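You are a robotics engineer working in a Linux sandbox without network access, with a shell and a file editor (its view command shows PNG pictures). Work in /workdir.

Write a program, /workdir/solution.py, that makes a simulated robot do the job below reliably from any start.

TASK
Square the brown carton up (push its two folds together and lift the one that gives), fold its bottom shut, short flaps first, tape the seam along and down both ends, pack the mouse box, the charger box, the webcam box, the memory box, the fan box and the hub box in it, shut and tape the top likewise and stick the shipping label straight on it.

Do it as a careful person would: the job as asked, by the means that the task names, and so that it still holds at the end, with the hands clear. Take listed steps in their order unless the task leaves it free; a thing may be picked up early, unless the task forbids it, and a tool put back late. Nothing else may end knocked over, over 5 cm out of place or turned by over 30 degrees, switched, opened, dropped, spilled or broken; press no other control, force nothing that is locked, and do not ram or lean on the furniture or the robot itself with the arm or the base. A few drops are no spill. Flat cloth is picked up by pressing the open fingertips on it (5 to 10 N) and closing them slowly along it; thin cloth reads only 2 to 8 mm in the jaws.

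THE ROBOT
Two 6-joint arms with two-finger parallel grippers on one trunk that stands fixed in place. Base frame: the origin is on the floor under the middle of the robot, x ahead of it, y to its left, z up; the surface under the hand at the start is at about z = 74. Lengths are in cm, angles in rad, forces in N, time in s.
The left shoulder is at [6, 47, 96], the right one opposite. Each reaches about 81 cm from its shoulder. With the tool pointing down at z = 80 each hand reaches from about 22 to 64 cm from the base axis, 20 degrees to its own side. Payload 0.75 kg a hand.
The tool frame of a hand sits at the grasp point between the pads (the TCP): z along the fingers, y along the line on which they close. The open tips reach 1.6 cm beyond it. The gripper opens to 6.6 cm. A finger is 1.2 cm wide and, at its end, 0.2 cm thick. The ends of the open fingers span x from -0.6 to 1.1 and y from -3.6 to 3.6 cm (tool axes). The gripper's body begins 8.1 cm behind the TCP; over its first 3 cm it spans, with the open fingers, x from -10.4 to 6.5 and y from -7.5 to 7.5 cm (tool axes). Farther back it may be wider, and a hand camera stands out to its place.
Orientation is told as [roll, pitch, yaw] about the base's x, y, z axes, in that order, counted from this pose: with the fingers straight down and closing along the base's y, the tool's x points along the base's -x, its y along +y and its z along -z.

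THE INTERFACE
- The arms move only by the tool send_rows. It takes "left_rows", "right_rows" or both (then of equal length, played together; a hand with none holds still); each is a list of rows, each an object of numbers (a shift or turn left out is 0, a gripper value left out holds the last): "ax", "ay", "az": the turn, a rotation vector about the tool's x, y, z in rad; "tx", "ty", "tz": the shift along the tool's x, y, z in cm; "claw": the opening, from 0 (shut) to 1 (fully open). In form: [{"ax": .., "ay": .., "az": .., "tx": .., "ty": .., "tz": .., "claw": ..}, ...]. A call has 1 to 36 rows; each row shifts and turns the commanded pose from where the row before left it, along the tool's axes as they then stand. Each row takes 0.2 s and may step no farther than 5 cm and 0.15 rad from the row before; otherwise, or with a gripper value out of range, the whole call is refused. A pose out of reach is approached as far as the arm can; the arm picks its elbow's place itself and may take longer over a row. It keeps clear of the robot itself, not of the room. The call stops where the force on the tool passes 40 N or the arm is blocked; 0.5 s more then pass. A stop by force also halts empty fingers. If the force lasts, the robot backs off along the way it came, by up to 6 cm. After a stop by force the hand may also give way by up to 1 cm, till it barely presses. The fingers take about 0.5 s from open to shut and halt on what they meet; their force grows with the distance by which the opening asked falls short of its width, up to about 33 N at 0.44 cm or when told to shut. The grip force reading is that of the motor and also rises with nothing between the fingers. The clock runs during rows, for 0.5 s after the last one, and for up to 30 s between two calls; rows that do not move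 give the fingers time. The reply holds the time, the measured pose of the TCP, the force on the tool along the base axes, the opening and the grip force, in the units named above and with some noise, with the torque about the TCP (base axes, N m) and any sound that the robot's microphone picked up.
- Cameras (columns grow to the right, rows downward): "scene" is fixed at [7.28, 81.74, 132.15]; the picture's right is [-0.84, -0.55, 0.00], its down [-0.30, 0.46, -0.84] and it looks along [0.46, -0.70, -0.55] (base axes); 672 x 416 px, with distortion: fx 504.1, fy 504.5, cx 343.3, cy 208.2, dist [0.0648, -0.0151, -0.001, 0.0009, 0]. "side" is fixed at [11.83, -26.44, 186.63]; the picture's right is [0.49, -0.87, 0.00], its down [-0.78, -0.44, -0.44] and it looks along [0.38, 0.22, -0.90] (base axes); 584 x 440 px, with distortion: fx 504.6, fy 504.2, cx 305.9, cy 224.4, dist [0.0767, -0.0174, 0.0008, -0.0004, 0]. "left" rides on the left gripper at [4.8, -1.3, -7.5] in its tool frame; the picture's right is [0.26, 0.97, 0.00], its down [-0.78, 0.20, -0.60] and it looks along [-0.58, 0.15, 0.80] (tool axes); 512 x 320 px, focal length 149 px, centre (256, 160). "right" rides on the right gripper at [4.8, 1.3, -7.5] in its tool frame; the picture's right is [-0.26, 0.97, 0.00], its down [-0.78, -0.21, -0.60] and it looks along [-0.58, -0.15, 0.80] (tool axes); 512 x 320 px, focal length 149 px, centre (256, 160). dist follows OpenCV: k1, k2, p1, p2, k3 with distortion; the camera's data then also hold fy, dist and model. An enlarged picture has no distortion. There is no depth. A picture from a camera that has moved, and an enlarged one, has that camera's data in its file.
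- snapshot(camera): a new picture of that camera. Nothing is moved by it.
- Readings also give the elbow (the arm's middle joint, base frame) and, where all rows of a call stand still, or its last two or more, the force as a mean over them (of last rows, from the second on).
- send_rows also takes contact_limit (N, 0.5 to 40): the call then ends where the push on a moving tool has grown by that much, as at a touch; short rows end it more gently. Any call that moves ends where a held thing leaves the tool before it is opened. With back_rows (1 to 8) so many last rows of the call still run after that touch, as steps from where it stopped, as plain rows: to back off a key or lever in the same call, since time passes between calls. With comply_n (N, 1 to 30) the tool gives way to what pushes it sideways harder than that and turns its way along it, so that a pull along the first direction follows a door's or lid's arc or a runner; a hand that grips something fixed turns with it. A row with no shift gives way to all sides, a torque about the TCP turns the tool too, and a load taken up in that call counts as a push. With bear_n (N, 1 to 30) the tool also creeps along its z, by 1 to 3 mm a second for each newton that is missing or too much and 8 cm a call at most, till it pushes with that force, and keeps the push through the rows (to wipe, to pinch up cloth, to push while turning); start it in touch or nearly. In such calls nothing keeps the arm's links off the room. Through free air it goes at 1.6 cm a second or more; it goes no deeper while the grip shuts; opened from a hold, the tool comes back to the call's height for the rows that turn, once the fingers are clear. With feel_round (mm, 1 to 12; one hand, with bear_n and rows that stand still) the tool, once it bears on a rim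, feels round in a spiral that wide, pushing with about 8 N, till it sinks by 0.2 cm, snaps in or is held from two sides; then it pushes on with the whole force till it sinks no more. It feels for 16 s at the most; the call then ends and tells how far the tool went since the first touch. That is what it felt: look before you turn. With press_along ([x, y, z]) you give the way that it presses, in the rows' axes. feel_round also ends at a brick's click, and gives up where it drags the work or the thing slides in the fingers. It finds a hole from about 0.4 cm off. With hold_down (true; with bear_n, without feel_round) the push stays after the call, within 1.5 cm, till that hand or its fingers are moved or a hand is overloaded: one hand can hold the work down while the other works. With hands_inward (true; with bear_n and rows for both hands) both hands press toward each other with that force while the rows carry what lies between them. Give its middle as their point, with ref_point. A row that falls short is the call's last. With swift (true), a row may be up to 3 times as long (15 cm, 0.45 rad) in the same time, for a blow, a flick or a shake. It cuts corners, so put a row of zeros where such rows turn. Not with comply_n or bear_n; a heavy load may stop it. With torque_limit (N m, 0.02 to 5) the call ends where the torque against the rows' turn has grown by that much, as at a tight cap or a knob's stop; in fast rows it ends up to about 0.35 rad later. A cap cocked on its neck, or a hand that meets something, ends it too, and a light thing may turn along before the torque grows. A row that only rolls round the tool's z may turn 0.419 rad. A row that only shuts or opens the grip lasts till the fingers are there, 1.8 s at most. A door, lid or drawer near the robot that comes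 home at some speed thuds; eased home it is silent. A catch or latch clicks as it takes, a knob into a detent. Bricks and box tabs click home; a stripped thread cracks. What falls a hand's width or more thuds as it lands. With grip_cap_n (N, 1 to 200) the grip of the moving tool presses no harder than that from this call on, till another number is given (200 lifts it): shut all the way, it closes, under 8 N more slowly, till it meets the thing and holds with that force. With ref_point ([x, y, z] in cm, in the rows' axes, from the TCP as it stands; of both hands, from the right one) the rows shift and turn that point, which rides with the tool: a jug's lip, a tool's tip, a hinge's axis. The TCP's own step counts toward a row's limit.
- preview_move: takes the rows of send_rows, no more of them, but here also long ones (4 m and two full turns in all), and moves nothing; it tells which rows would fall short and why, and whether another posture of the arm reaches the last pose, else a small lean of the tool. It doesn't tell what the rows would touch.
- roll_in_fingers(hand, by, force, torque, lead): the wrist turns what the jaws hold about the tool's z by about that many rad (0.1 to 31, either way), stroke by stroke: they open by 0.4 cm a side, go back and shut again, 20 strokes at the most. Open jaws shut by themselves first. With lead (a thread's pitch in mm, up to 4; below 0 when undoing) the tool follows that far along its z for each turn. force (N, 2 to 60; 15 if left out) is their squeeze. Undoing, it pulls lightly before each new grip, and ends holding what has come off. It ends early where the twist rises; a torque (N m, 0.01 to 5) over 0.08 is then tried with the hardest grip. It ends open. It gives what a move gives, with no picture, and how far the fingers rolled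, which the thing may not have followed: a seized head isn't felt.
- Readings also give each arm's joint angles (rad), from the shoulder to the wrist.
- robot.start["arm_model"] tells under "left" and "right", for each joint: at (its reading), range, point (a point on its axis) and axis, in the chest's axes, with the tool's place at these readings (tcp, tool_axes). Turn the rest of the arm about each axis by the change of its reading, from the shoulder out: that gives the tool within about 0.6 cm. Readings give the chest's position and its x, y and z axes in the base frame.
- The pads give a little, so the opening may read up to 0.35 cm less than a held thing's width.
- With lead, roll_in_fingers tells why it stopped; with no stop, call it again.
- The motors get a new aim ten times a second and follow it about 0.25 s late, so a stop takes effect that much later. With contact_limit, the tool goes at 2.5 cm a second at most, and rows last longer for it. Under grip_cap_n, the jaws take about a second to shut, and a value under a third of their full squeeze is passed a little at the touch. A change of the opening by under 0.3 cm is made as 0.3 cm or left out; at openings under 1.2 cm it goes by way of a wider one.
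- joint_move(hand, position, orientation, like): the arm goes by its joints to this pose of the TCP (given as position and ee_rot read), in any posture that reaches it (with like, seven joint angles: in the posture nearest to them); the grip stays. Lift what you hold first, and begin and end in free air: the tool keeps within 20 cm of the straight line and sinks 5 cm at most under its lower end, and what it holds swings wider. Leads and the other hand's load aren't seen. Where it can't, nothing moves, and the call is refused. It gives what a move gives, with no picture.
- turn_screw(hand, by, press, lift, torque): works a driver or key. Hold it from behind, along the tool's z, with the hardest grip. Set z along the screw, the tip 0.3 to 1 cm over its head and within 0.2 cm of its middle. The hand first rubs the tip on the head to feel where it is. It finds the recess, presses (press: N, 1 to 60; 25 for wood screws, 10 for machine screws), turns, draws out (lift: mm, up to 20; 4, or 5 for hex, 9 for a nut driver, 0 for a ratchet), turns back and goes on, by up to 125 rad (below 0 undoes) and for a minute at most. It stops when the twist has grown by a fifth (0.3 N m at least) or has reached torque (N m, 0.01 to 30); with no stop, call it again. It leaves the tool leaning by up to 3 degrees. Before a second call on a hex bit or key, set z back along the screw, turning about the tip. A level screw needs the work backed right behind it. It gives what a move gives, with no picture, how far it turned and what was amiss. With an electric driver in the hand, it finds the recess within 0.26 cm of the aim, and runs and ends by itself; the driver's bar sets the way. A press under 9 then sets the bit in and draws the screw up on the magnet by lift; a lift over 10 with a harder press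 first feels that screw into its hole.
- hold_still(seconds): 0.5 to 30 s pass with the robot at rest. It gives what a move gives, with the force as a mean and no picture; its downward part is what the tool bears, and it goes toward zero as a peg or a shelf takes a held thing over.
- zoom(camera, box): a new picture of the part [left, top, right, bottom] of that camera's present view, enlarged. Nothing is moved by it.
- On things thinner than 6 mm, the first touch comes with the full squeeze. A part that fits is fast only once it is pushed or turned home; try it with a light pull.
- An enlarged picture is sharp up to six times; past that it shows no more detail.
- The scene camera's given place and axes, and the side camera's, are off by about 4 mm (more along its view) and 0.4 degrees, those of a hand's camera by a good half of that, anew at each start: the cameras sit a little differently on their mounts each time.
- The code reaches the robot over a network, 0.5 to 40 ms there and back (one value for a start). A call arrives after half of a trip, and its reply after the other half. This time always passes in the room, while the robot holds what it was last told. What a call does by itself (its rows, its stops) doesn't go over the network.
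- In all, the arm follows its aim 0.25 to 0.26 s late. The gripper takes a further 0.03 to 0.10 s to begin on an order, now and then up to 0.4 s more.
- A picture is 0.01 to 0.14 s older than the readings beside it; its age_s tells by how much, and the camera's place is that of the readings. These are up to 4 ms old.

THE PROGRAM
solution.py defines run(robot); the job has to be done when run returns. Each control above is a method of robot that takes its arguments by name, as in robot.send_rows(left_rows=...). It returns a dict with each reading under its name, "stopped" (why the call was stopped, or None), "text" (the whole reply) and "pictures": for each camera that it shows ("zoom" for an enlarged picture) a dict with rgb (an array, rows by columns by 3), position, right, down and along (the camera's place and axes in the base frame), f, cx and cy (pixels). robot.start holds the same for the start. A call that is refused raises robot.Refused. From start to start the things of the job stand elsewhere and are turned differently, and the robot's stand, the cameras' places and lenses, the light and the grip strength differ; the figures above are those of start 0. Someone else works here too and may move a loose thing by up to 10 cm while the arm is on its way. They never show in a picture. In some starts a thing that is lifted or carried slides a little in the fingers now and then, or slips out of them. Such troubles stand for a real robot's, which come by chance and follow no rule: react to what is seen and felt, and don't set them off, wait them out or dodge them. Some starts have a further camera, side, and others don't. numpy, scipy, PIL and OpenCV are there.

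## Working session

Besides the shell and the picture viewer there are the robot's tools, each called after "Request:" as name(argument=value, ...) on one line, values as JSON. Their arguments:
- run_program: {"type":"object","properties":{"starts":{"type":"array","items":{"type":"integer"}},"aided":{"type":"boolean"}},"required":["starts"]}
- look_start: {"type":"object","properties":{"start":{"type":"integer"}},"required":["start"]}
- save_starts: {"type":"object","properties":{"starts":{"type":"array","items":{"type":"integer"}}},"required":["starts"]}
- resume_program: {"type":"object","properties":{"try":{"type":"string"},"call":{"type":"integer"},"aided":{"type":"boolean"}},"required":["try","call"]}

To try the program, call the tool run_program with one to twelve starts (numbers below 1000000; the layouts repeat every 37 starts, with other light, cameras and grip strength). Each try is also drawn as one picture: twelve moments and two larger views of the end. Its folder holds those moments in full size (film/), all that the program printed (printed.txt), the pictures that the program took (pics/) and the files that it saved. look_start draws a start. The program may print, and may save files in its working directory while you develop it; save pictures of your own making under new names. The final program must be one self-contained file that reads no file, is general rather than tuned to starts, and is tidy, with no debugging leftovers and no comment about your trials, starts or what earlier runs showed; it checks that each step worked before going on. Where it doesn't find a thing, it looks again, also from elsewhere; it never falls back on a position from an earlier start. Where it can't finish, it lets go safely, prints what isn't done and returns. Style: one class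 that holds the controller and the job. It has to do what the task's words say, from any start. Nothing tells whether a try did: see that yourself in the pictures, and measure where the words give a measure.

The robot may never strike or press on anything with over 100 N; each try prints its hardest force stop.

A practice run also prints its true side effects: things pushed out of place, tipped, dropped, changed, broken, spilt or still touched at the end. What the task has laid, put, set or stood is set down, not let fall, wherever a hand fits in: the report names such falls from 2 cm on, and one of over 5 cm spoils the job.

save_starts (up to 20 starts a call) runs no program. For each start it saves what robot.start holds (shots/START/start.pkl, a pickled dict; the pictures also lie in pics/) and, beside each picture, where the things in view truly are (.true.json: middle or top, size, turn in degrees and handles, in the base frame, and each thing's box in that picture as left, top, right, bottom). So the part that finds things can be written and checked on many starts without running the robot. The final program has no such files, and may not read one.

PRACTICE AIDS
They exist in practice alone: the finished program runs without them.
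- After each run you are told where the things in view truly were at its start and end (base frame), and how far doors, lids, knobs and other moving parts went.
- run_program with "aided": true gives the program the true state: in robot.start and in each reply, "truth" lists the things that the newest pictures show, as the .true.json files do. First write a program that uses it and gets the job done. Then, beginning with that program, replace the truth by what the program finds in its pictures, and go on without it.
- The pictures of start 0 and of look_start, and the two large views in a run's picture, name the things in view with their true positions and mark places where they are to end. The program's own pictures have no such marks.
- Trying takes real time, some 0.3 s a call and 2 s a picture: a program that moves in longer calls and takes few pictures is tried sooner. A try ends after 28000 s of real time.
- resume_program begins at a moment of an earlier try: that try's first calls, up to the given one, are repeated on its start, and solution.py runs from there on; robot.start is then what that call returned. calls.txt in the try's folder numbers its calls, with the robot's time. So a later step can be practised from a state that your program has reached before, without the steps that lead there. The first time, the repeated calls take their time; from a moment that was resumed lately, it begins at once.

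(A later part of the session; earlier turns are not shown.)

Request:
resume_program(try="107_start231", call=540, aided=true)

```text
start 231: the program ran to its end; ended at 849 s after 29 calls; force stops 0; side effects: none; picture: runs/108_start231/film.png
truly, at the start (base frame, cm): brown carton middle [41.0, 15.2, 74.2], turned -82.0 degrees; mouse box middle [39.3, 37.2, 75.9], turned 123.0 degrees; brown carton inside top [36.5, 14.7, 82.3], turned -82.0 degrees; charger box middle [37.7, 55.3, 75.7], turned -169.0 degrees; webcam box middle [62.6, 10.3, 76.3], turned -96.0 degrees; memory box middle [67.7, 36.6, 75.0], turned -47.0 degrees; fan box middle [51.8, 38.1, 75.2], turned -90.0 degrees; hub box middle [54.6, 57.9, 75.2], turned 49.0 degrees; shipping label middle [47.3, -32.7, 81.5], turned -85.0 degrees; brown carton back bottom flap middle [34.0, -1.8, 75.1], turned to 0.0 degrees (shut 90.0, open 0.0); brown carton back wall middle [43.1, -0.6, 75.1], turned to 178.0 degrees (shut 90.0, open 0.0); brown carton front bottom flap middle [31.9, 14.0, 74.2], turned to 0.0 degrees (shut 90.0, open 0.0); brown carton left bottom flap middle [31.9, 17.1, 74.8], turned to 0.0 degrees (shut 90.0, open 0.0); brown carton left wall middle [40.6, 18.2, 74.8], turned to 2.0 degrees (shut 90.0, open 0.0); brown carton back top flap middle [52.1, 0.6, 75.1], turned to 0.0 degrees (shut 90.0, open 0.0); brown carton front top flap middle [50.0, 16.4, 74.2], turned to 0.0 degrees (shut 90.0, open 0.0)
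truly, at the end (base frame, cm): brown carton middle [37.8, 0.9, 79.2], turned 179.0 degrees; mouse box middle [41.5, 46.9, 75.9], turned 127.0 degrees; brown carton inside top [37.9, 9.1, 74.8], turned 179.0 degrees; charger box middle [37.7, 55.0, 78.5], turned -169.0 degrees; webcam box middle [58.1, 64.6, 76.3], turned -121.0 degrees; memory box middle [44.6, 64.7, 75.0], turned -89.0 degrees; fan box middle [51.7, 38.0, 75.2], turned -90.0 degrees; hub box middle [43.3, 12.4, 75.9], turned 177.0 degrees; shipping label middle [47.3, -32.7, 81.5], turned -85.0 degrees; brown carton back top flap middle [37.9, 21.3, 84.9], turned to -81.9 degrees (shut 90.0, open 0.0); label feeder middle [49.9, -32.5, 77.7], turned -85.0 degrees
truly, parts that move: brown carton back bottom flap turns from 90 (shut) to 0 (open) degrees: 0 at the start, 0 to 90 on the way, 90 at the end; brown carton back wall turns from 90 (shut) to 0 (open) degrees: 178 at the start, 90.3 to 178 on the way, 90.3 at the end; brown carton front bottom flap turns from 90 (shut) to 0 (open) degrees: 0 at the start, 0 to 90.1 on the way, 90.1 at the end; brown carton left bottom flap turns from 90 (shut) to 0 (open) degrees: 0 at the start, 0 to 89.8 on the way, 89.8 at the end; brown carton left wall turns from 90 (shut) to 0 (open) degrees: 2 at the start, 2 to 89.7 on the way, 89.7 at the end; brown carton back top flap turns from 90 (shut) to 0 (open) degrees: 0 at the start, -81.9 to 0 on the way, -81.9 at the end; brown carton front top flap turns from 90 (shut) to 0 (open) degrees: 0 at the start, -88.5 to 0 on the way, -88.5 at the end; brown carton left top flap turns from 90 (shut) to 0 (open) degrees: 0.5 at the start, 0.5 to 0.5 on the way, 0.5 at the end
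```

```bash
cd /workdir; cat x/onend.py; tail -30 runs/108_start231/log.txt; cat runs/108_start231/printed.txt | tail; ls runs/108_start231
```

```text
for name in 'memory','charger','webcam':
    size=BOXES[name]; item=s.things[name]; others=s.solids(name); done=False
    for flip,tilt in itertools.product((0,2),(.75,-.75,.65,-.65)):
        way=gripping(size,flip,.5,-np.sign(tilt)*(size[0]/2-1.6),tilt)
        if not way or s.room_for(LEFT,compose(item.pose,way[0]),way[1],others)<.3: continue
        for sg in 1,-1:
            up=at_height(item.pose[0],TABLE+size[0]/2+.1),item.pose[1]@turn(ACROSS*sg*SQUARE)
            if compose(up,way[0])[1][2,2]<-.5 and s.room_for(LEFT,compose(up,way[0]),way[1],others)>.3: done=True; break
        if done: break
    if not done: log('no way',name); continue
    s.take_box(LEFT,name,*way); p=s.holding(LEFT,up)
    s.move({LEFT:[shifted(p,4*UP),p]},6); s.release(LEFT,way[1]); s.move({LEFT:[compose(p,(-7*UP,np.eye(3)))]},6)
    s.things[name]=thing(name,at_height(item.pose[0],TABLE+size[2]/2),heading(up[1][:,1])+SQUARE)
    s.park(LEFT)
    try: s.find(name)
    except RuntimeError as e: log('RAISED',e)
    s.recover()
raise SystemExit
no way memory
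   544 spot charger charger [37.54 55.14 75.7 ] yaw -79.6 q0.95 c0.65 moved 0.0 | err [-0.16 -0.16  0.  ] -0.6 tilt 0 | hover:1265 close_in:1273 take_box:1437
   549 spot charger charger [37.54 55.1  75.7 ] yaw -80.0 q0.95 c0.53 moved 0.0 | err [-0.16 -0.2   0.  ] -1.0 tilt 0 | close_in:1276 take_box:1437 <module>:11
   558 MISS charger charger [38.57 53.5  75.7 ] yaw 113.7 q0.70 c0.27 moved 1.9 | err [ 0.87 -1.5  -2.8 ] 12.7 tilt 90 | <module>:15 <module>:74 _run_code:88
   560 spot charger charger [16.95 67.71 75.7 ] yaw 95.9 q0.84 c0.57 moved 24.1 | err [-20.75  12.71  -2.8 ] -5.1 tilt 90 | <module>:15 <module>:74 _run_code:88
RECOVER 560
   569 spot carton crate [37.63  8.99 79.19] yaw -0.5 [  0.   1.  -1. -82. -88.] q0.98 c0.51 moved 0.1 | err [-0.24 -0.06 -0.  ] 0.5 bat=-82 | recover:2195 recover:2330 <module>:17
no way webcam
stopped as asked
END call 569 t 849 real 37
calls.txt
f0544_charger.jpg
f0549_charger.jpg
f0558_charger.jpg
f0560_charger.jpg
f0569_carton.jpg
film
film.png
joints.txt
log.txt
pics
printed.txt
solution.py
```

View /workdir/runs/108_start231/film.png

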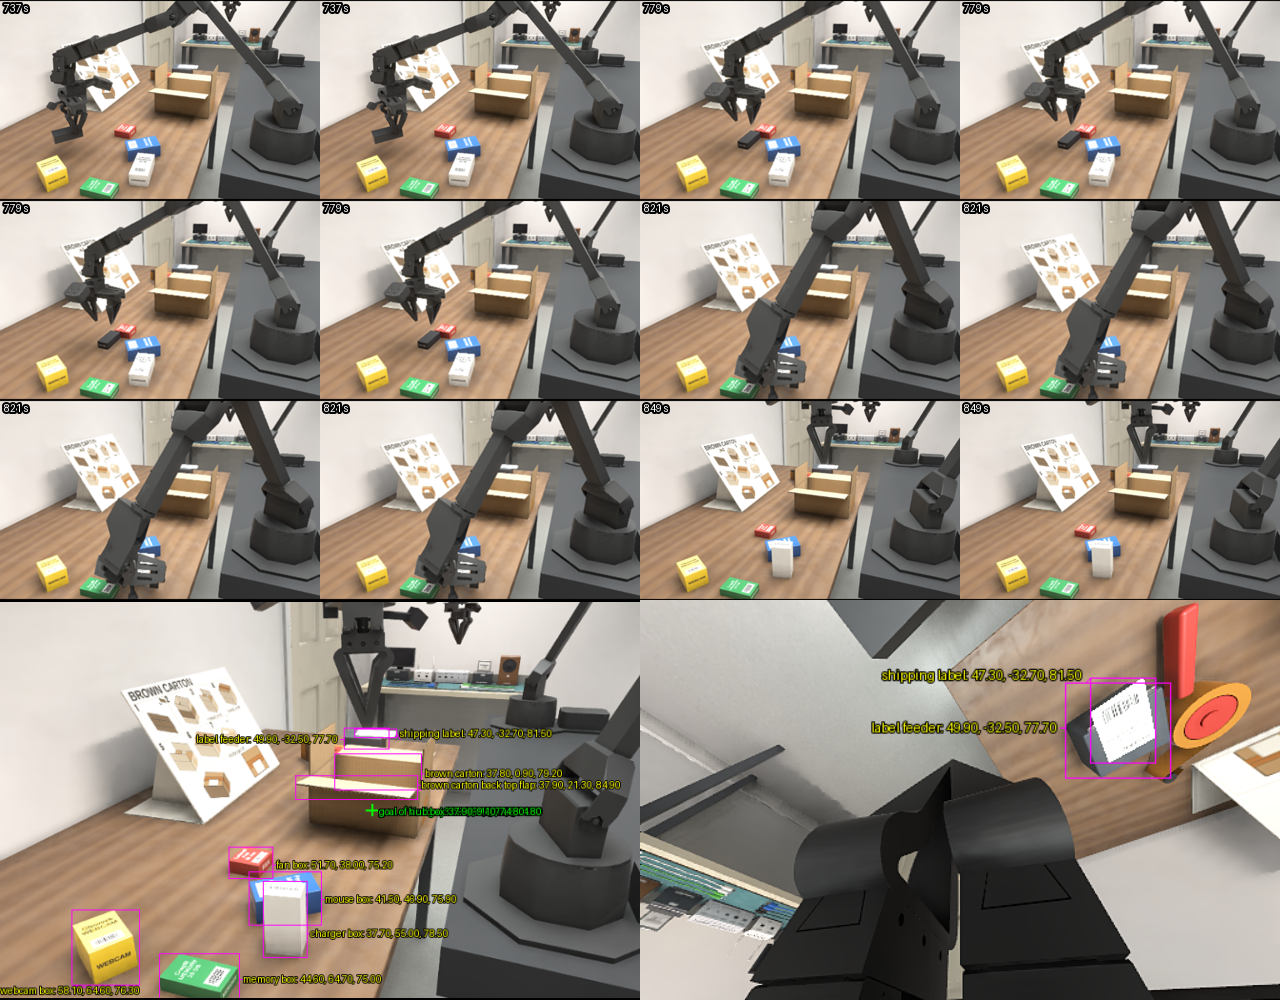

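```bash
cd /workdir; sed -n 1,440p p/g_job.py
```

```text
    # ------------------------------------------------------------ the boxes

    def lay_out_work(self):
        """Chooses the places where the carton is opened, stood up, taped and packed, clear of the tape gun.

        If the gun lies too far left for the arm to hold it out over the carton, it is to move over a little.
        """
        gun, feeder = self.things['gun'], solids_of(self.things['feeder'])
        solids = solids_of(gun)
        edge = corners(solids)[..., 1].max()
        shift = np.clip(edge + 16, 0, min(3.8, gap_between(lattice(solids, 1), feeder) - 1)) if edge > -14.5 else 0
        self.gun_home, edge = shifted(gun.pose, -shift * ACROSS), edge - shift
        self.stand_place, self.tape_place = vec(38.3, max(0, edge + 16), 0), vec(37.6, max(-6, edge + 10), 0)
        self.packing_place = vec(37.5, np.clip(edge + 24, 6, 9.5), 0)
        for y in max(9, edge + 31) + np.arange(10):
            self.flat_place = vec(44.3, y, TABLE), turn(UP * np.radians(-100))
            hand = hand_points(compose(self.flat_place, at_fold(-1, 28.5, .1, .55)), FULL_OPENING)
            if gap_between(hand + shift * ACROSS, solids) > 1:
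                break

    def work_room(self):
        """The room that the carton and the left hand need."""
        y = self.flat_place[0][1]
        return np.array([block((0, -90, 70), (110, max(27, y + 16), 99)), block((0, 0, 77), (110, y + 19, 99)),
                         block((28, 0, 78), (44, 47, 99))])

    def room_for(self, hand, pose, opening, others, spare=.8):
        """How much room the hand has at a box, up to 1 cm; below zero if it cannot get there with reach to spare."""
        farther = shifted(pose, spare * unit(pose[0] - SHOULDER[hand]))
        if self.posture(hand, [shifted(farther, 8 * UP), farther, pose]) is None:
            return -1
        points = hand_points(pose, opening)
        return min(1, gap_between(points, np.vstack([PLATFORM, others])),
                   points[-len(BODY_POINTS):, 2].min() - TABLE - .5)

    def best_grasp(self, hand, name):
        """The cost, the pose in the box's axes and the opening of the best way to take a box."""
        item, size, others, best = self.things[name], BOXES[name], self.solids(name), (9, None, None)
        for lean, flip in itertools.product(LEANS, range(4)):
            if awkwardness(lean) >= best[0]:
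                break
            for shift in {0, -np.sign(lean[0]) * (size[flip % 2] / 2 - 1.6)}:
                way = gripping(size, flip, .5, shift, *lean)
                room = self.room_for(hand, compose(item.pose, way[0]), way[1], others) if way else -1
                cost = awkwardness(lean) + .02 * abs(shift) + 2 * (1 - room)
                if room > .1 and cost < best[0]:
                    best = cost, *way
        return best

    def packing_grasp(self, name, things):
        """The box's pose, turned so that it can be taken for packing, and how it is taken; None if it cannot."""
        plan, size, names = PACKING[name], BOXES[name], list(PACKING)
        grasp, opening = gripping(size, 2, plan.lift, plan.shift)
        others = np.vstack([solids_of(things[other]) for other in names[names.index(name) + 1:] + ['carton']])
        poses = [compose(things[name].pose, (0 * UP, turn(UP * SQUARE * flip)))
                 for flip in range(0, 4, 1 if size[0] == size[1] else 2)]
        rooms = [self.room_for(LEFT, compose(pose, grasp), opening, others) for pose in poses]
        return (poses[np.argmax(rooms)], grasp, opening) if max(rooms) > .4 else None

    def in_the_way(self, name):
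        points = lattice(solids_of(self.things[name]), 2)
        return gap_between(points, self.work_room()) < 0 or not self.packing_grasp(name, self.things)

    def free_places(self, name):
        """Poses on the table where the box is out of the way and can be taken for packing."""
        size, found = BOXES[name], []
        others = np.vstack([self.solids(name), grown(self.work_room(), -.7)])
        places = grid(vec(46, 48, TABLE + size[2] / 2), 13.5, 18, 1.5).reshape(-1, 3)
        off_wood = np.clip(places[:, 1] + 6 - self.wood_end, 0, 6) * (3 if name == 'charger' else .3)
        for yaw in np.radians(np.arange(0, 180, 30)):
            points = lattice(solids_of(thing(name, 0 * UP, yaw)), 2.5)
            gaps = distances((places[:, None] + points).reshape(-1, 3), others).min(0).reshape(len(places), -1).min(1)
            costs = np.abs(gaps - 2.8) - .04 * np.minimum(places[:, 1], 54) + off_wood
            found += [(cost, place, yaw) for cost, gap, place in zip(costs, gaps, places) if gap > 1.5]
        settled = [other for other in BOXES if other != name and other in self.things and not self.in_the_way(other)]
        for _, place, yaw in sorted(found, key=lambda entry: entry[0]):
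            things = {**self.things, name: thing(name, place, yaw)}
            if all(self.packing_grasp(other, things) for other in [name] + settled):
                yield from ((place, turn(UP * angle)) for angle in (yaw, yaw + np.pi))

    def handover_places(self, name):
        """Poses on top of the flat carton where the left hand can take over a box from the right one."""
        carton = self.things['carton'].pose
        places = [compose(carton, (vec(u, v, 1.15 + BOXES[name][2] / 2), np.eye(3)))[0] for u in range(0, 17, 2)
                  for v in (-4, 0, 4)]
        for place in sorted(places, key=lambda place: norm(place[:2] - (40, 4))):
            yield from ((place, turn(UP * yaw)) for yaw in np.radians(np.arange(0, 360, 30)))

    def take_box(self, hand, name, grasp, opening):
        frame = self.close_in(hand, name, grasp, opening, 3)
        if self.room_for(hand, compose(frame, grasp), opening, self.solids(name), 0) < -.1:
            raise RuntimeError(f'there is no room for the fingers at the {name} box')
        self.move({hand: [grasp]}, 6, frame)
        if norm(self.lag(hand)) > 1.2:
            raise RuntimeError(f'the fingers do not get round the {name} box')
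        self.grip(hand, 0)
        place, axes = compose(inverse(self.at(hand)), frame)
        across = np.abs(axes[1, :2]).argmax()
        if abs(self.width(hand) + .1 - BOXES[name][across]) > .45:
            raise RuntimeError(f'the {name} box is not in the fingers')
        aligned = turn(np.cross(axes[:, across], ACROSS * np.sign(axes[1, across]))) @ axes
        self.things[name].pose = compose(self.at(hand), (place * (1, 0, 1), aligned))
        self.hold(hand, name, 1.)
        self.move({hand: [shifted(self.aim(hand), 7 * UP)]}, 12)

    def set_box_down(self, hand):
        """Sets the held box down out of the way, or within the reach of the left hand."""
        name = self.arm[hand].held
        opening, others = min(FULL_OPENING, self.width(hand) + 1.5), self.solids(name)
        for place in self.free_places(name) if hand == LEFT else self.handover_places(name):
            pose = self.holding(hand, place)
            if self.room_for(hand, pose, opening, others) > .3:
                break
        else:
            raise RuntimeError(f'there is no free place for the {name} box')
        self.approach(hand, [shifted(pose, 8 * UP), pose])
        self.lower_box(hand, pose)
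        self.release(hand, opening)
        self.things[name].pose = place
        self.move({hand: [shifted(pose, 7 * UP)]}, 12)
        self.find(name, [hand])

    def lower_box(self, hand, pose):
        """One that has swung down in the fingers touches early, and is laid over on the end that it touches with."""
        if self.lower(hand, shifted(pose, 2 * UP)):
            self.settle(hand, within=.3)
        else:
            back = -np.copysign(1, self.arm[hand].grasp[0][0]) * unit(at_height(pose[1][:, 0], 0))
            rise = self.aim(hand)[0][2] - pose[0][2]
            self.move({hand: [shifted(pose, rise * mix(UP, back, angle)) for angle in (.3, .6, .9)]}, 3)
        self.move({hand: [pose]}, 4)

    def lay_flat(self, name):
        """Pushes a box that stands on edge, or leans on another thing, toward the side where there is more room."""
        (place, axes), others = self.things[name].pose, self.solids(name)
        ends = corners(solids_of(self.things[name])).reshape(-1, 3)
        height, way = np.ptp(ends[:, 2]), unit(at_height(axes[:, 2], 0))
        ways = sorted((way, -way), key=lambda way: -gap_between(at_height(place + 5 * way, TABLE + 1)[None], others))
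        for way, lean, hand, flip in itertools.product(ways, (0, .3, .6), HANDS, (1, -1)):
            fingers = mix(-UP, unit(at_height(place - SHOULDER[hand], 0)), lean), flip * np.cross(way, UP)
            behind = np.ptp(ends @ way) / 2 + 1.5
            run = [fingertips(at_height(place + along * way, TABLE + rise), *fingers) for along, rise in
                   ((-behind, height + 4), (-behind, .85 * height), (2.5, .6 * height), (2.5, height + 5))]
            if all(self.room_for(hand, pose, 0, others) > .3 for pose in run[1:3]):
                self.approach(hand, run, opening=0)
                self.settle(hand)
                self.move({hand: run[1:]}, 4)
                self.find_fallen(name, hand)
                return
        raise RuntimeError(f'neither hand can lay the {name} box flat')

    def move_box(self, names):
        """Moves the one of these boxes that is easiest to take."""
        for hand in HANDS:
            name, (_, grasp, opening) = min(((name, self.best_grasp(hand, name)) for name in names),
                                            key=lambda entry: entry[1][0])
            if grasp:
                self.park(*(other for other in HANDS if other != hand))
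                self.take_box(hand, name, grasp, opening)
                return self.set_box_down(hand)
        raise RuntimeError(f'neither hand can take the {names[0]} box')

    def make_room(self):
        for _ in range(2 * len(BOXES)):
            names = [name for name in BOXES if self.in_the_way(name)]
            if not names:
                return self.slide_gun_home()
            self.move_box(names)
        raise RuntimeError('the boxes are still in the way')

    def in_carton(self, name):
        place = compose(inverse(self.things['carton'].pose), self.things[name].pose)[0]
        return (np.abs(place) < (HALF_LENGTH, HALF_WIDTH, SHORT_HINGE - 1)).all()

    def pack(self, name):
        """Sets a box down in the carton. One that has fallen in is set down anew if the fingers can get at it."""
        plan = PACKING[name]
        self.park(RIGHT)
        if self.in_carton(name) and (upset(self.things[name]) or not self.best_grasp(LEFT, name)[1]):
            del self.things[name]
            return
        if not self.packing_grasp(name, self.things):
            self.move_box([name])
        self.things[name].pose, grasp, opening = self.packing_grasp(name, self.things)
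        self.take_box(LEFT, name, grasp, opening)
        carton, planned = self.things['carton'].pose, compose(packed(name), grasp)
        height = CARRYING_HEIGHT - carton[0][2]
        over = lifted(shifted(planned, plan.aside * ACROSS), height)
        entry = vec(over[0][0] / 2, 19, height), over[1]
        self.approach(LEFT, [entry, over, planned], carton)
        carton = self.find('carton', [LEFT]).pose
        self.move({LEFT: [over]}, 15, carton)
        self.gauge(LEFT, vec(.7, .05, .7, .02, .15, .02))
        slid = self.arm[LEFT].grasp[0] - inverse(grasp)[0]
        if norm(slid) > 1.2 or norm(turn_of(self.arm[LEFT].grasp[1] @ grasp[1])) > .2:
            raise RuntimeError(f'the {name} box has slid in the fingers')
        goal = shifted(planned, -planned[1] @ slid)
        above = shifted(goal, (5.6 if plan.aside else 4) * UP)
        self.lower_into_carton(shifted(above, plan.aside * ACROSS))
        self.settle(LEFT, within=.15)
        self.move({LEFT: [above]}, 4, carton)
        self.lower_into_carton(goal)
        self.release(LEFT, self.width(LEFT) + .9)
        lying = plan.place + (FLOOR + BOXES[name][2] / 2) * UP, turn(UP * heading(plan.way))
        self.things[name].pose = compose(carton, lying)
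        if name == 'webcam':
            carton = self.nudge_to_wall(goal, carton)
        self.move({LEFT: [lifted(goal, height)]}, 10, carton)
        self.check_packed(name)
        del self.things[name]
        self.move({LEFT: [entry]}, 15, carton)

    def lower_into_carton(self, pose):
        if not self.lower(LEFT, compose(self.things['carton'].pose, pose)):
            raise RuntimeError(f'the {self.arm[LEFT].held} box does not go down into the carton')

    def nudge_to_wall(self, let_go, carton):
        """Pushes the box that was just let go up to the left wall, which leaves room for a long one beside it."""
        along = (let_go[0] + TIP * let_go[1][:, 2])[0]
        over, beside, pushed = ((vec(along, across, FLOOR + height) - TIP * let_go[1][:, 2], let_go[1])
                                for across, height in ((0, 7), (0, 3.4), (3.2, 3.4)))
        self.move({LEFT: [shifted(let_go, 4 * UP), over]}, 10, carton)
        self.grip(LEFT, 0)
        carton = self.find('carton', [LEFT]).pose
        self.move({LEFT: [over]}, 10, carton)
        self.settle(LEFT)
        self.move({LEFT: [beside, pushed, shifted(pushed, -ACROSS), over]}, 4, carton)
        return carton

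    def check_packed(self, name):
        item = self.things[name]
        views = self.look(item.pose[0], 9, [LEFT])
        if max(search(item, [view], [evidence(view, item, self.solids(name))], 2, [0])[1] for view in views) < .2:
            raise RuntimeError(f'the {name} box does not lie at its place in the carton')

    # ------------------------------------------------------------ squaring the carton up

    def touch(self, hand, frames):
        """A pose of the fingertips on the flat carton that they can keep while it slides through these poses."""
        middle, along = (0, range(-8, 3, 2)) if hand == LEFT else (22, range(20, 25, 2))
        for u, v in sorted(itertools.product(along, range(-10, 11, 2)), key=lambda at: np.hypot(at[0] - middle, at[1])):
            for lean in 0, .1:
                pose = fingertips(vec(u, v, 1.1), mix(-UP, SIDE[hand] * AHEAD, lean), -ACROSS)
                run = [compose(frame, shifted(pose, rise * UP)) for frame in frames for rise in (5, 0)]
                if min(place[0] for place, _ in run) > min(31, frames[0][0][0]) and self.posture(hand, run) is not None:
                    return pose
        return None

    def drag_carton(self):
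        """Slides the flat carton, under the fingertips, to where both hands have room at its folds."""
        for _ in range(5):
            start, end = self.things['carton'].pose, self.flat_place
            askew = norm(turn_of(start[1] @ end[1].T)) > .08
            if norm(start[0] - end[0]) < 1.5 and not askew:
                return
            between = start[0] + (end[0] - start[0]) * ACROSS, start[1]
            ways = [(HANDS, [between, end]), (HANDS, [(start[0], end[1])]),
                    ([LEFT], [between, (end[0] - 5 * AHEAD, start[1])])]
            for hands, frames in ways if askew else [([LEFT], [between, (end[0], start[1])])]:
                touches = {hand: self.touch(hand, [start] + frames) for hand in hands}
                if all(touches.values()):
                    break
            else:
                raise RuntimeError('the flat carton is out of reach')

            def at(rise, *frames):
                return {hand: [compose(frame, shifted(pose, rise * UP)) for frame in frames]
                        for hand, pose in touches.items()}

            start = self.hover('carton', {hand: [shifted(pose, 5 * UP), pose] for hand, pose in touches.items()}, 3)
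            self.move(at(1.5, start), 10)
            self.move(at(-.7, start), 3)
            self.move(at(-.7, *frames), 4)
            self.move(at(5, frames[-1]), 4)
            self.things['carton'].pose = frames[-1]
            self.find('carton', hands)
        raise RuntimeError('the flat carton does not come along')

    def break_open(self):
        """Pushes the two folds together and lifts the right one."""
        self.drag_carton()
        runs = {LEFT: [at_fold(1, -12.5, 7, .35), at_fold(1, -11, .2, .35)],
                RIGHT: [at_fold(-1, 28.5, 7, .55), at_fold(-1, 28.5, .1, .55), under_wall(75)]}
        frame = self.hover('carton', runs, FULL_OPENING)
        self.move({LEFT: [at_fold(1, -12.5, 1, .35)], RIGHT: [at_fold(-1, 28.5, 1, .55)]}, 8, frame)
        self.settle(*HANDS)
        self.move({LEFT: [at_fold(1, -12.3, .3, .35), at_fold(1, -11.2, .35, .35)],
                   RIGHT: [at_fold(-1, 28.1, .4, .55), at_fold(-1, 26.1, .45, .55)]}, 2, frame)
        lift = [at_fold(-1, 25.2, 1.8, .55), at_fold(-1, 24.4, 3.6, .6), under_wall(18, 15.5, 2.2)]
        self.move({RIGHT: lift}, 2, frame)
        rise = (25, 15, 1.9), (35, 14.5, 1.3), (45, 14, .9), (55, 14, .6), (65, 14, .6), (78, 14, .6)
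        self.move({LEFT: [at_fold(1, -11, 1 + angle / 78, max(.35, np.radians(angle - 38))) for angle, _, _ in rise],
                   RIGHT: [under_wall(*step) for step in rise]}, 4, frame)
        frame = shifted(frame, min(0, self.stand_place[1] + 11 - frame[0][1]) * ACROSS)
        self.move({LEFT: [at_fold(1, -11, 2, .7)], RIGHT: [under_wall(*rise[-1])]}, 4, frame)
        self.wait(3)
        self.move({RIGHT: [under_wall(angle, 14) for angle in (60, 45, 30, 21)]}, 5, frame)
        self.move({LEFT: [at_fold(1, -14, 5, .6), at_fold(1, -16, 14, .5)]}, 10, frame)
        self.things['carton'].pose, self.things['carton'].angles[0] = frame, np.radians(58)
        if self.find('carton', HANDS, [0]).angles[0] > np.radians(78):
            raise RuntimeError('neither fold gives')

    def bend_past_square(self, push):
        """Pins the lying carton down, and holds its wall at this angle till the creases have set."""
        frame = self.hover('carton', {LEFT: [pinning(8, 3), pinning(0)]}, 0)
        self.move({LEFT: [pinning(4, 2), pinning(2)]}, 8, frame)
        self.settle(LEFT, within=.3)
        self.move({LEFT: [pinning(-.2)]}, 3, frame)
        angles = np.linspace(80 - np.degrees(self.things['carton'].angles[0]), push, 16)
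        sweep = [under_wall(angles[0], 18)] + [under_wall(angle) for angle in angles]
        self.approach(RIGHT, sweep, frame, FULL_OPENING)
        self.move({RIGHT: sweep}, 8, frame)
        self.wait(10)
        self.move({RIGHT: [under_wall(angle) for angle in np.linspace(push, 60, 10)]}, 8, frame)
        self.move({LEFT: [pinning(2), pinning(6, 3), pinning(20, 3)],
                   RIGHT: [under_wall(55, radius) for radius in (14, 17, 22)]}, 8, frame)
        self.things['carton'].angles[0] = 0

    def square_up(self):
        if self.things['carton'].angles[0] > np.radians(78):
            self.break_open()
        push = 142.
        for _ in range(5):
            self.bend_past_square(push)
            carton = self.find('carton', [RIGHT], [0])
            if carton.angles[0] < np.radians(2.5):
                place, axes = compose(carton.pose, lying_middle(carton.angles[0]))
                self.things['carton'] = thing('tube', place, 0, carton.angles, axes)
                return
            push += min(np.degrees(carton.angles[0]), 6)
        raise RuntimeError('the carton does not stay square')

    # ------------------------------------------------------------ folding

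    def pinch(self, hand):
        """Takes the tube by the flap of its left wall."""
        side = SIDE[hand]
        frame = self.hover('carton', {hand: [pinching(side, 5.5), pinching(side)]}, 5)
        self.move({hand: [pinching(side, 3)]}, 10, frame)
        self.settle(hand)
        self.move({hand: [pinching(side)]}, 6, frame)
        self.grip_flap(hand)

    def grip_flap(self, hand):
        self.grip(hand, 0)
        if not .1 < self.width(hand) < .6:
            raise RuntimeError('the flap is not in the fingers')
        self.hold(hand, 'carton')

    def let_go_of_flap(self, hand):
        self.release(hand, 4.6)
        self.move({hand: [compose(self.aim(hand), (-6 * UP, np.eye(3)))]}, 10)

    def carry_tube(self, hand, poses):
        self.move({hand: [compose(pose, pinching(SIDE[hand])) for pose in poses[:-1]]}, 8)
        self.move({hand: [compose(poses[-1], pinching(SIDE[hand]))]}, 4)

    def stand_up(self):
        self.park(LEFT)
        self.pinch(RIGHT)
        place, axes = self.things['carton'].pose
        standing = self.stand_place + (TABLE + REST_HEIGHT['tube'] + .1) * UP, turn(-UP * SQUARE)
        halfway = at_height((place + standing[0]) / 2, 92), axes @ turn(-.5 * AHEAD)
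        self.carry_tube(RIGHT, [(place + 4 * UP, axes), halfway, shifted(standing, 4 * UP), standing])
        self.let_go_of_flap(RIGHT)
        self.things['carton'].pose = shifted(standing, -.1 * UP)
        self.find('carton', [RIGHT], [0])

    def fold_short_flap(self, hand):
        """Bends a short flap of the tube in, so far that it stays shut, while the other hand holds the tube."""
        side, index = SIDE[hand], 2 if hand == LEFT else 1
        out = -side * AHEAD
        start = shifted(at_short_corner(side, 0, 6.8, 6.55), 1.5 * out)
        for push in 161, 165, 168:
            sweep = [at_short_corner(side, *step) for step in ((50, 6.3), (70, 5.5), (90,), (115,), (135,), (push,))]
            frame = self.things['carton'].pose
            self.approach(hand, [shifted(start, 6 * UP + 1.5 * out), start] + sweep, frame, 0)
            self.move({hand: [start]}, 12, frame)
            self.settle(hand)
            self.move({hand: [at_short_corner(side, angle, 6.8, 6.55) for angle in (0, 25)]}, 3, frame)
            self.move({hand: sweep}, 8, frame)
            self.wait(16)
            self.move({hand: [at_short_corner(side, *step) for step in ((120,), (90,), (40,), (15, 12))]}, 10, frame)
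            self.things['carton'].angles[index] = np.radians(87)
            if self.find('carton', [hand], [0, index]).angles[index] > np.radians(82):
                return
        raise RuntimeError('a short flap does not stay down')

    def fold_bottom_short_flaps(self):
        self.pinch(RIGHT)
        self.fold_short_flap(LEFT)
        self.let_go_of_flap(RIGHT)
        self.park(RIGHT)
        self.pinch(LEFT)
        self.fold_short_flap(RIGHT)
        self.park(RIGHT)
        place = self.things['carton'].pose[0]
        poses = [(place + 1.5 * UP, turn(UP * np.radians(yaw))) for yaw in (-90, -60, -30, 0)]
        end = at_height(self.tape_place, TABLE + REST_HEIGHT['tube']), poses[-1][1]
        self.carry_tube(LEFT, poses + [shifted(end, 1.5 * UP), end])
        self.let_go_of_flap(LEFT)
        self.things['carton'].pose = self.carton_home = end
        self.find('carton', [LEFT], [0])

    def close_long_flaps(self):
        """Folds the long flaps down from both sides; the left hand stays across the seam."""
        runs = {}
        for hand, side in SIDE.items():
            if self.things['carton'].angles[3:].max() < -.5:
                runs[hand] = [shifted(at_long_edge(side, -90), 3 * side * ACROSS + rise * UP) for rise in (9, 0)]
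                runs[hand] += [at_long_edge(side, angle) for angle in range(-90, 1, 15)]
            else:
                runs[hand] = [shifted(folding_long_flap(side, 0), vec(0, out * side, rise))
                              for out, rise in ((4, 8), (1.5, .5))]
            runs[hand] += [folding_long_flap(side, angle) for angle in (5, 15, 30, 45, 60, 75, 90)]
        frame = self.hover('carton', runs, 0)
        self.move({hand: run[1:2] for hand, run in runs.items()}, 10, frame)
        self.settle(*HANDS)
        self.move({hand: run[2:] for hand, run in runs.items()}, 4.5, frame)
        self.move({LEFT: [behind_long_flap(1, 90, radius, -.3) for radius in (7.2, 9.2)]}, 3, frame)
        self.move({LEFT: [behind_long_flap(1, 90, 9.2, down) for down in (.3, 2.3)],
                   RIGHT: [behind_long_flap(-1, 90, radius, down) for radius, down in ((4.3, -.6), (3, -2))]}, 3, frame)
        self.move({RIGHT: [behind_long_flap(-1, 90, -7.5, -8)]}, 15, frame)
        self.things['carton'].angles[1:] = SQUARE
        if not self.tape_on_seam:
            self.check_seam()

    def check_seam(self):
        """Makes sure that the right hand sees the dark line where the long flaps meet."""
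        place, axes = self.find('carton', [RIGHT], [0]).pose
        points = place + grid(LID * UP, 9.5, 4, .1)[:, ::10] @ axes.T
        for view in self.look(place + LID * UP, 16, [RIGHT], fixed=False):
            seen = in_sight(view, points.reshape(-1, 3)).reshape(points.shape[:2]).all(0)
            shades = sample(view.shades.mean(2), project(view, points))
            darkness = cv2.morphologyEx(shades, cv2.MORPH_BLACKHAT, np.ones((15, 1), 'u1')).max(0)
            if seen.any() and np.median(darkness[seen]) < .1:
                raise RuntimeError('the long flaps do not shut')

    def clamp_and_turn(self, start, end, height):
        """Takes the carton between the fingertips of both hands and tips it a quarter turn toward the robot."""
```

```bash
cd /workdir; cat p/f_look.py
```

```text
    # ------------------------------------------------------------ looking

    def picture(self, camera, box):
        joints = self.joints(camera) if camera in HANDS else None
        hidden = np.vstack([PLATFORM] + [grown(self.arm_solids(hand), .3) for hand in HANDS])
        view = view_of(camera, self.robot.zoom(camera=camera, box=box)['pictures']['zoom'], joints, hidden)
        view.pose = camera_pose(view, self.error[camera])
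        view.wood = wood_in(view, grown(self.solids(), 1), self.wood[camera])
        return view

    def look(self, point, radius, hands=(), fixed=True):
        """Enlarged pictures of what is round the point, from these hands and from the fixed cameras."""
        views = []
        for camera, picture in self.cameras.items():
            if camera in hands or fixed and camera not in HANDS:
                eye, axes = compose(self.at(camera), self.mount[camera]) if camera in HANDS else self.mount[camera]
                local, size = (point - eye) @ axes, vec(*picture['rgb'].shape[1::-1])
                scale = picture['f'] / max(local[2], 1)
                middle, half = local[:2] * scale + (picture['cx'], picture['cy']), radius * scale * vec(1.3, 1)
                low, high = np.clip([middle - half, middle + half], 0, size)
                if local[2] > 1 and (high - low).min() > 12:
                    views.append(self.picture(camera, np.r_[low, high].astype(int).tolist()))
        return views

    def look_around(self):
        """Pictures of the whole table, from the fixed cameras and from many postures of the free hands."""
        free = [hand for hand in HANDS if not self.arm[hand].held]
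        self.park(*free)
        views = [view for point in ((48, 38, 76), (62, 3, 82), (48, -36, 76)) for view in self.look(vec(*point), 24)]
        for hand in free:
            for joints in CALIBRATION_POSTURES * MIRROR[hand]:
                if gap_between(hand_points(self.tool(hand, joints), FULL_OPENING), self.solids()) > 4:
                    self.travel(hand, joints)
                    self.wait(.5)
                    views.append(self.picture(hand, [76, 0, 436, 225]))
            self.park(hand)
        return views

    def peer(self, hand, eyes, point, radius):
        """Pictures of the point from the first of these places that the hand's camera can reach, if there is one."""
        obstacles = self.obstacles(hand)
        for eye, roll in itertools.product(eyes, np.radians((0, 30, -30, 60, -60, 90, -90, 120, -120, 150, -150, 180))):
            axes = axes_from(point - eye, np.cross(point - eye, UP)) @ turn(UP * roll) @ turn(-.35 * AHEAD)
            pose = compose((eye, axes), inverse(self.mount[hand]))
            joints = backward(hand, pose, self.error[hand], margin=.1)
            if joints is not None and gap_between(hand_points(pose, FULL_OPENING), obstacles) > 2:
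                self.travel(hand, joints, FULL_OPENING)
                return self.look(point, radius, [hand], fixed=False)
        return []

    def spot(self, name, item, views, half=None, loose=(), slack=0.):
        """The thing as the views show it, near its place or in a field round that; None if they do not."""
        axes = np.abs(item.pose[1].T)
        freedom = np.r_[axes @ ON_TABLE[:3], axes @ ON_TABLE[3:], [.1 * (i in loose) for i in range(len(item.angles))]]
        match = best_match(item, views, self.solids(name), np.maximum(freedom, .2) if upset(item) else freedom, half)
        if not match:
            return None
        needed = .8 if name == 'carton' else 1.12 if upset(item) else .85 if apart(match.pose, item.pose) < 2 else .97
        return match if match.rating + slack > needed else None

    def spot_fallen(self, name, views, half):
        """The thing however it has come to lie: on the table, or on or in the carton."""
        carton = solids_of(self.things['carton'])

        def supported(match):
            on_table = corners(solids_of(match))[..., 2].min() < TABLE + .5
            return on_table == (gap_between(at_height(match.pose[0], TABLE + .4)[None], carton) > .5)

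        matches = filter(None, (self.spot(name, guess, views, half) for guess in falls(self.things[name])))
        return max(filter(supported, matches), key=lambda match: match.rating - .06 * upset(match), default=None)

    def find(self, name, hands=(), loose=()):
        """Looks where a thing is expected, then round about, then from many places."""
        item = self.things[name]
        ends = corners(solids_of(item)).reshape(-1, 3)
        middle, radius = ends.mean(0), norm(np.ptp(ends, axis=0)) * .45 + 3
        match = (self.spot(name, item, self.look(middle, radius, hands), None, loose)
                 or self.spot(name, item, self.look(middle, radius + 12, hands), (13, 13), loose))
        if not match and name in BOXES:
            match = self.spot_fallen(name, self.look_around(), (35, 60))
        elif not match:
            match = self.spot(name, item, self.look_around(), (35, 60), loose)
        if not match:
            raise RuntimeError(f'the {name} is not to be seen')
        self.things[name] = thing(match.kind, match.pose[0], 0, match.angles, match.pose[1])
        if upset(match):
            raise RuntimeError(f'the {name} box does not lie flat')
        for hand, arm in self.arm.items():
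            if arm.held == name:
                self.hold(hand, name, arm.load)
        return self.things[name]

    def find_fallen(self, name, hand):
        """Looks for a thing that has slipped out of the hand."""
        self.things[name] = falls(self.things[name])[0]
        views = self.look(self.things[name].pose[0], 20, [hand], fixed=False)
        self.park(hand)
        match = self.spot_fallen(name, views + self.look(self.things[name].pose[0], 20), (14, 14))
        if match:
            self.things[name] = thing(name, match.pose[0], axes=match.pose[1])

    def hover(self, name, runs, opening=None):
        """Brings the hands to the first of their poses at a thing, and makes sure that it is there."""
        for _ in range(4):
            before = self.things[name].pose
            for hand, poses in runs.items():
                self.approach(hand, poses, before, opening)
            after = self.find(name, list(runs)).pose
            if apart(before, after) < 2:
                return after
        raise RuntimeError(f'the {name} does not stay in place')

    def close_in(self, hand, name, grasp, opening, height):
        """Brings the open fingers close above their place on a thing, and makes sure that it is still there."""
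        for _ in range(3):
            frame = self.hover(name, {hand: [shifted(grasp, (height + 4) * UP), grasp]}, opening)
            self.move({hand: [shifted(grasp, height * UP)]}, 10, frame)
            self.settle(hand)
            if apart(frame, self.find(name, [hand]).pose) < .6:
                return frame
        raise RuntimeError(f'the {name} does not stay in place')

    def gauge(self, hand, freedom):
        """Looks how the held thing sits in the fingers, between which it may have slid or pivoted."""
        arm = self.arm[hand]
        item, others = self.things[arm.held], self.solids(arm.held)
        radius = norm(np.ptp(corners(solids_of(item)).reshape(-1, 3), axis=0)) / 2 + 3
        views = self.look(item.pose[0], radius, [hand])
        images = [evidence(view, item, others) for view in views]

        def pivoted(angle):
            place, axes = compose(self.at(hand), compose((0 * UP, turn(ACROSS * angle)), arm.grasp))
            match = fit(thing(item.kind, place, axes=axes), views, others, freedom, (2., 1., .5))
            colour = search(match, views, images, 0, [0])[1]
            match.rating = match.quality + colour / 2 - (0 if angle == 0 else .14 if colour > .35 else 9)
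            return match

        match = max(map(pivoted, .09 * np.arange(-5, 6)), key=lambda match: match.rating)
        if match.quality > .5:
            item.pose = match.pose
            self.hold(hand, arm.held, arm.load)

    def learn_table(self, views, solids):
        """Learns the colour that the wood has in each camera, and where it gives way to the white table on the left."""
        for camera in self.cameras:
            colours = [table_colours(view, solids) for view in views if view.camera == camera]
            self.wood[camera] = np.median(np.vstack([255 * WOOD] + colours), 0)
        for view in views:
            view.wood = wood_in(view, solids, self.wood[view.camera])
        images = [balanced(view)[1] for view in views]
        for strip in grid(vec(50, 58, TABLE), 18, 16, 1):
            self.wood_end = strip[0, 1]
            saturation = np.concatenate([sample(image, project(view, strip)[None])[0][in_sight(view, strip, solids)]
                                         for view, image in zip(views, images)])
            if np.sum(saturation < .16) > .7 * len(saturation):
                break

    def survey(self):
        """Calibrates arms and cameras against each other, and finds the things."""
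        for hand in HANDS:
            self.sync(hand)
        self.things = {}
        views = self.look_around()
        rays = matched_rays(views)
        if adjust(views, self.error, rays, (.08, .04, .02, .01, .005, .003)) < 100:
            raise RuntimeError('the cameras share too little to be calibrated')

        def locate(name, guess, half):
            match = self.spot(name, guess, views, half, slack=.2)
            if not match:
                raise RuntimeError(f'the {name} is not to be seen')
            self.things[name] = match

        flat = thing('lying', (40, 8, TABLE), -SQUARE, (np.radians(88), 0, 0, 0, 0))
        self.learn_table(views, grown(solids_of(flat), 4))
        locate('carton', flat, (22, 25))
        self.learn_table(views, grown(self.solids(), 1))
        locate('gun', thing('gun', (44, -32, TABLE + REST_HEIGHT['gun'])), (20, 28))
        locate('feeder', thing('feeder', (52, -46, TABLE + REST_HEIGHT['feeder'])), (26, 24))
        for name in 'mouse', 'webcam', 'memory', 'fan', 'charger', 'hub':
            guess = thing(name, (52, self.wood_end / 2 - 14, TABLE + BOXES[name][2] / 2))
            locate(name, guess, (24, self.wood_end / 2 + 10))
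        for _ in range(2):
            adjust(views, self.error, rays, (.003, .002), list(self.things.values()))
            for name, item in self.things.items():
                self.things[name] = fit(item, views, self.solids(name), np.r_[ON_TABLE, 0 * item.angles], (.6, .4))
        self.things = {name: thing(item.kind, item.pose[0], 0, item.angles, item.pose[1])
                       for name, item in self.things.items()}
        self.lay_out_work()
```

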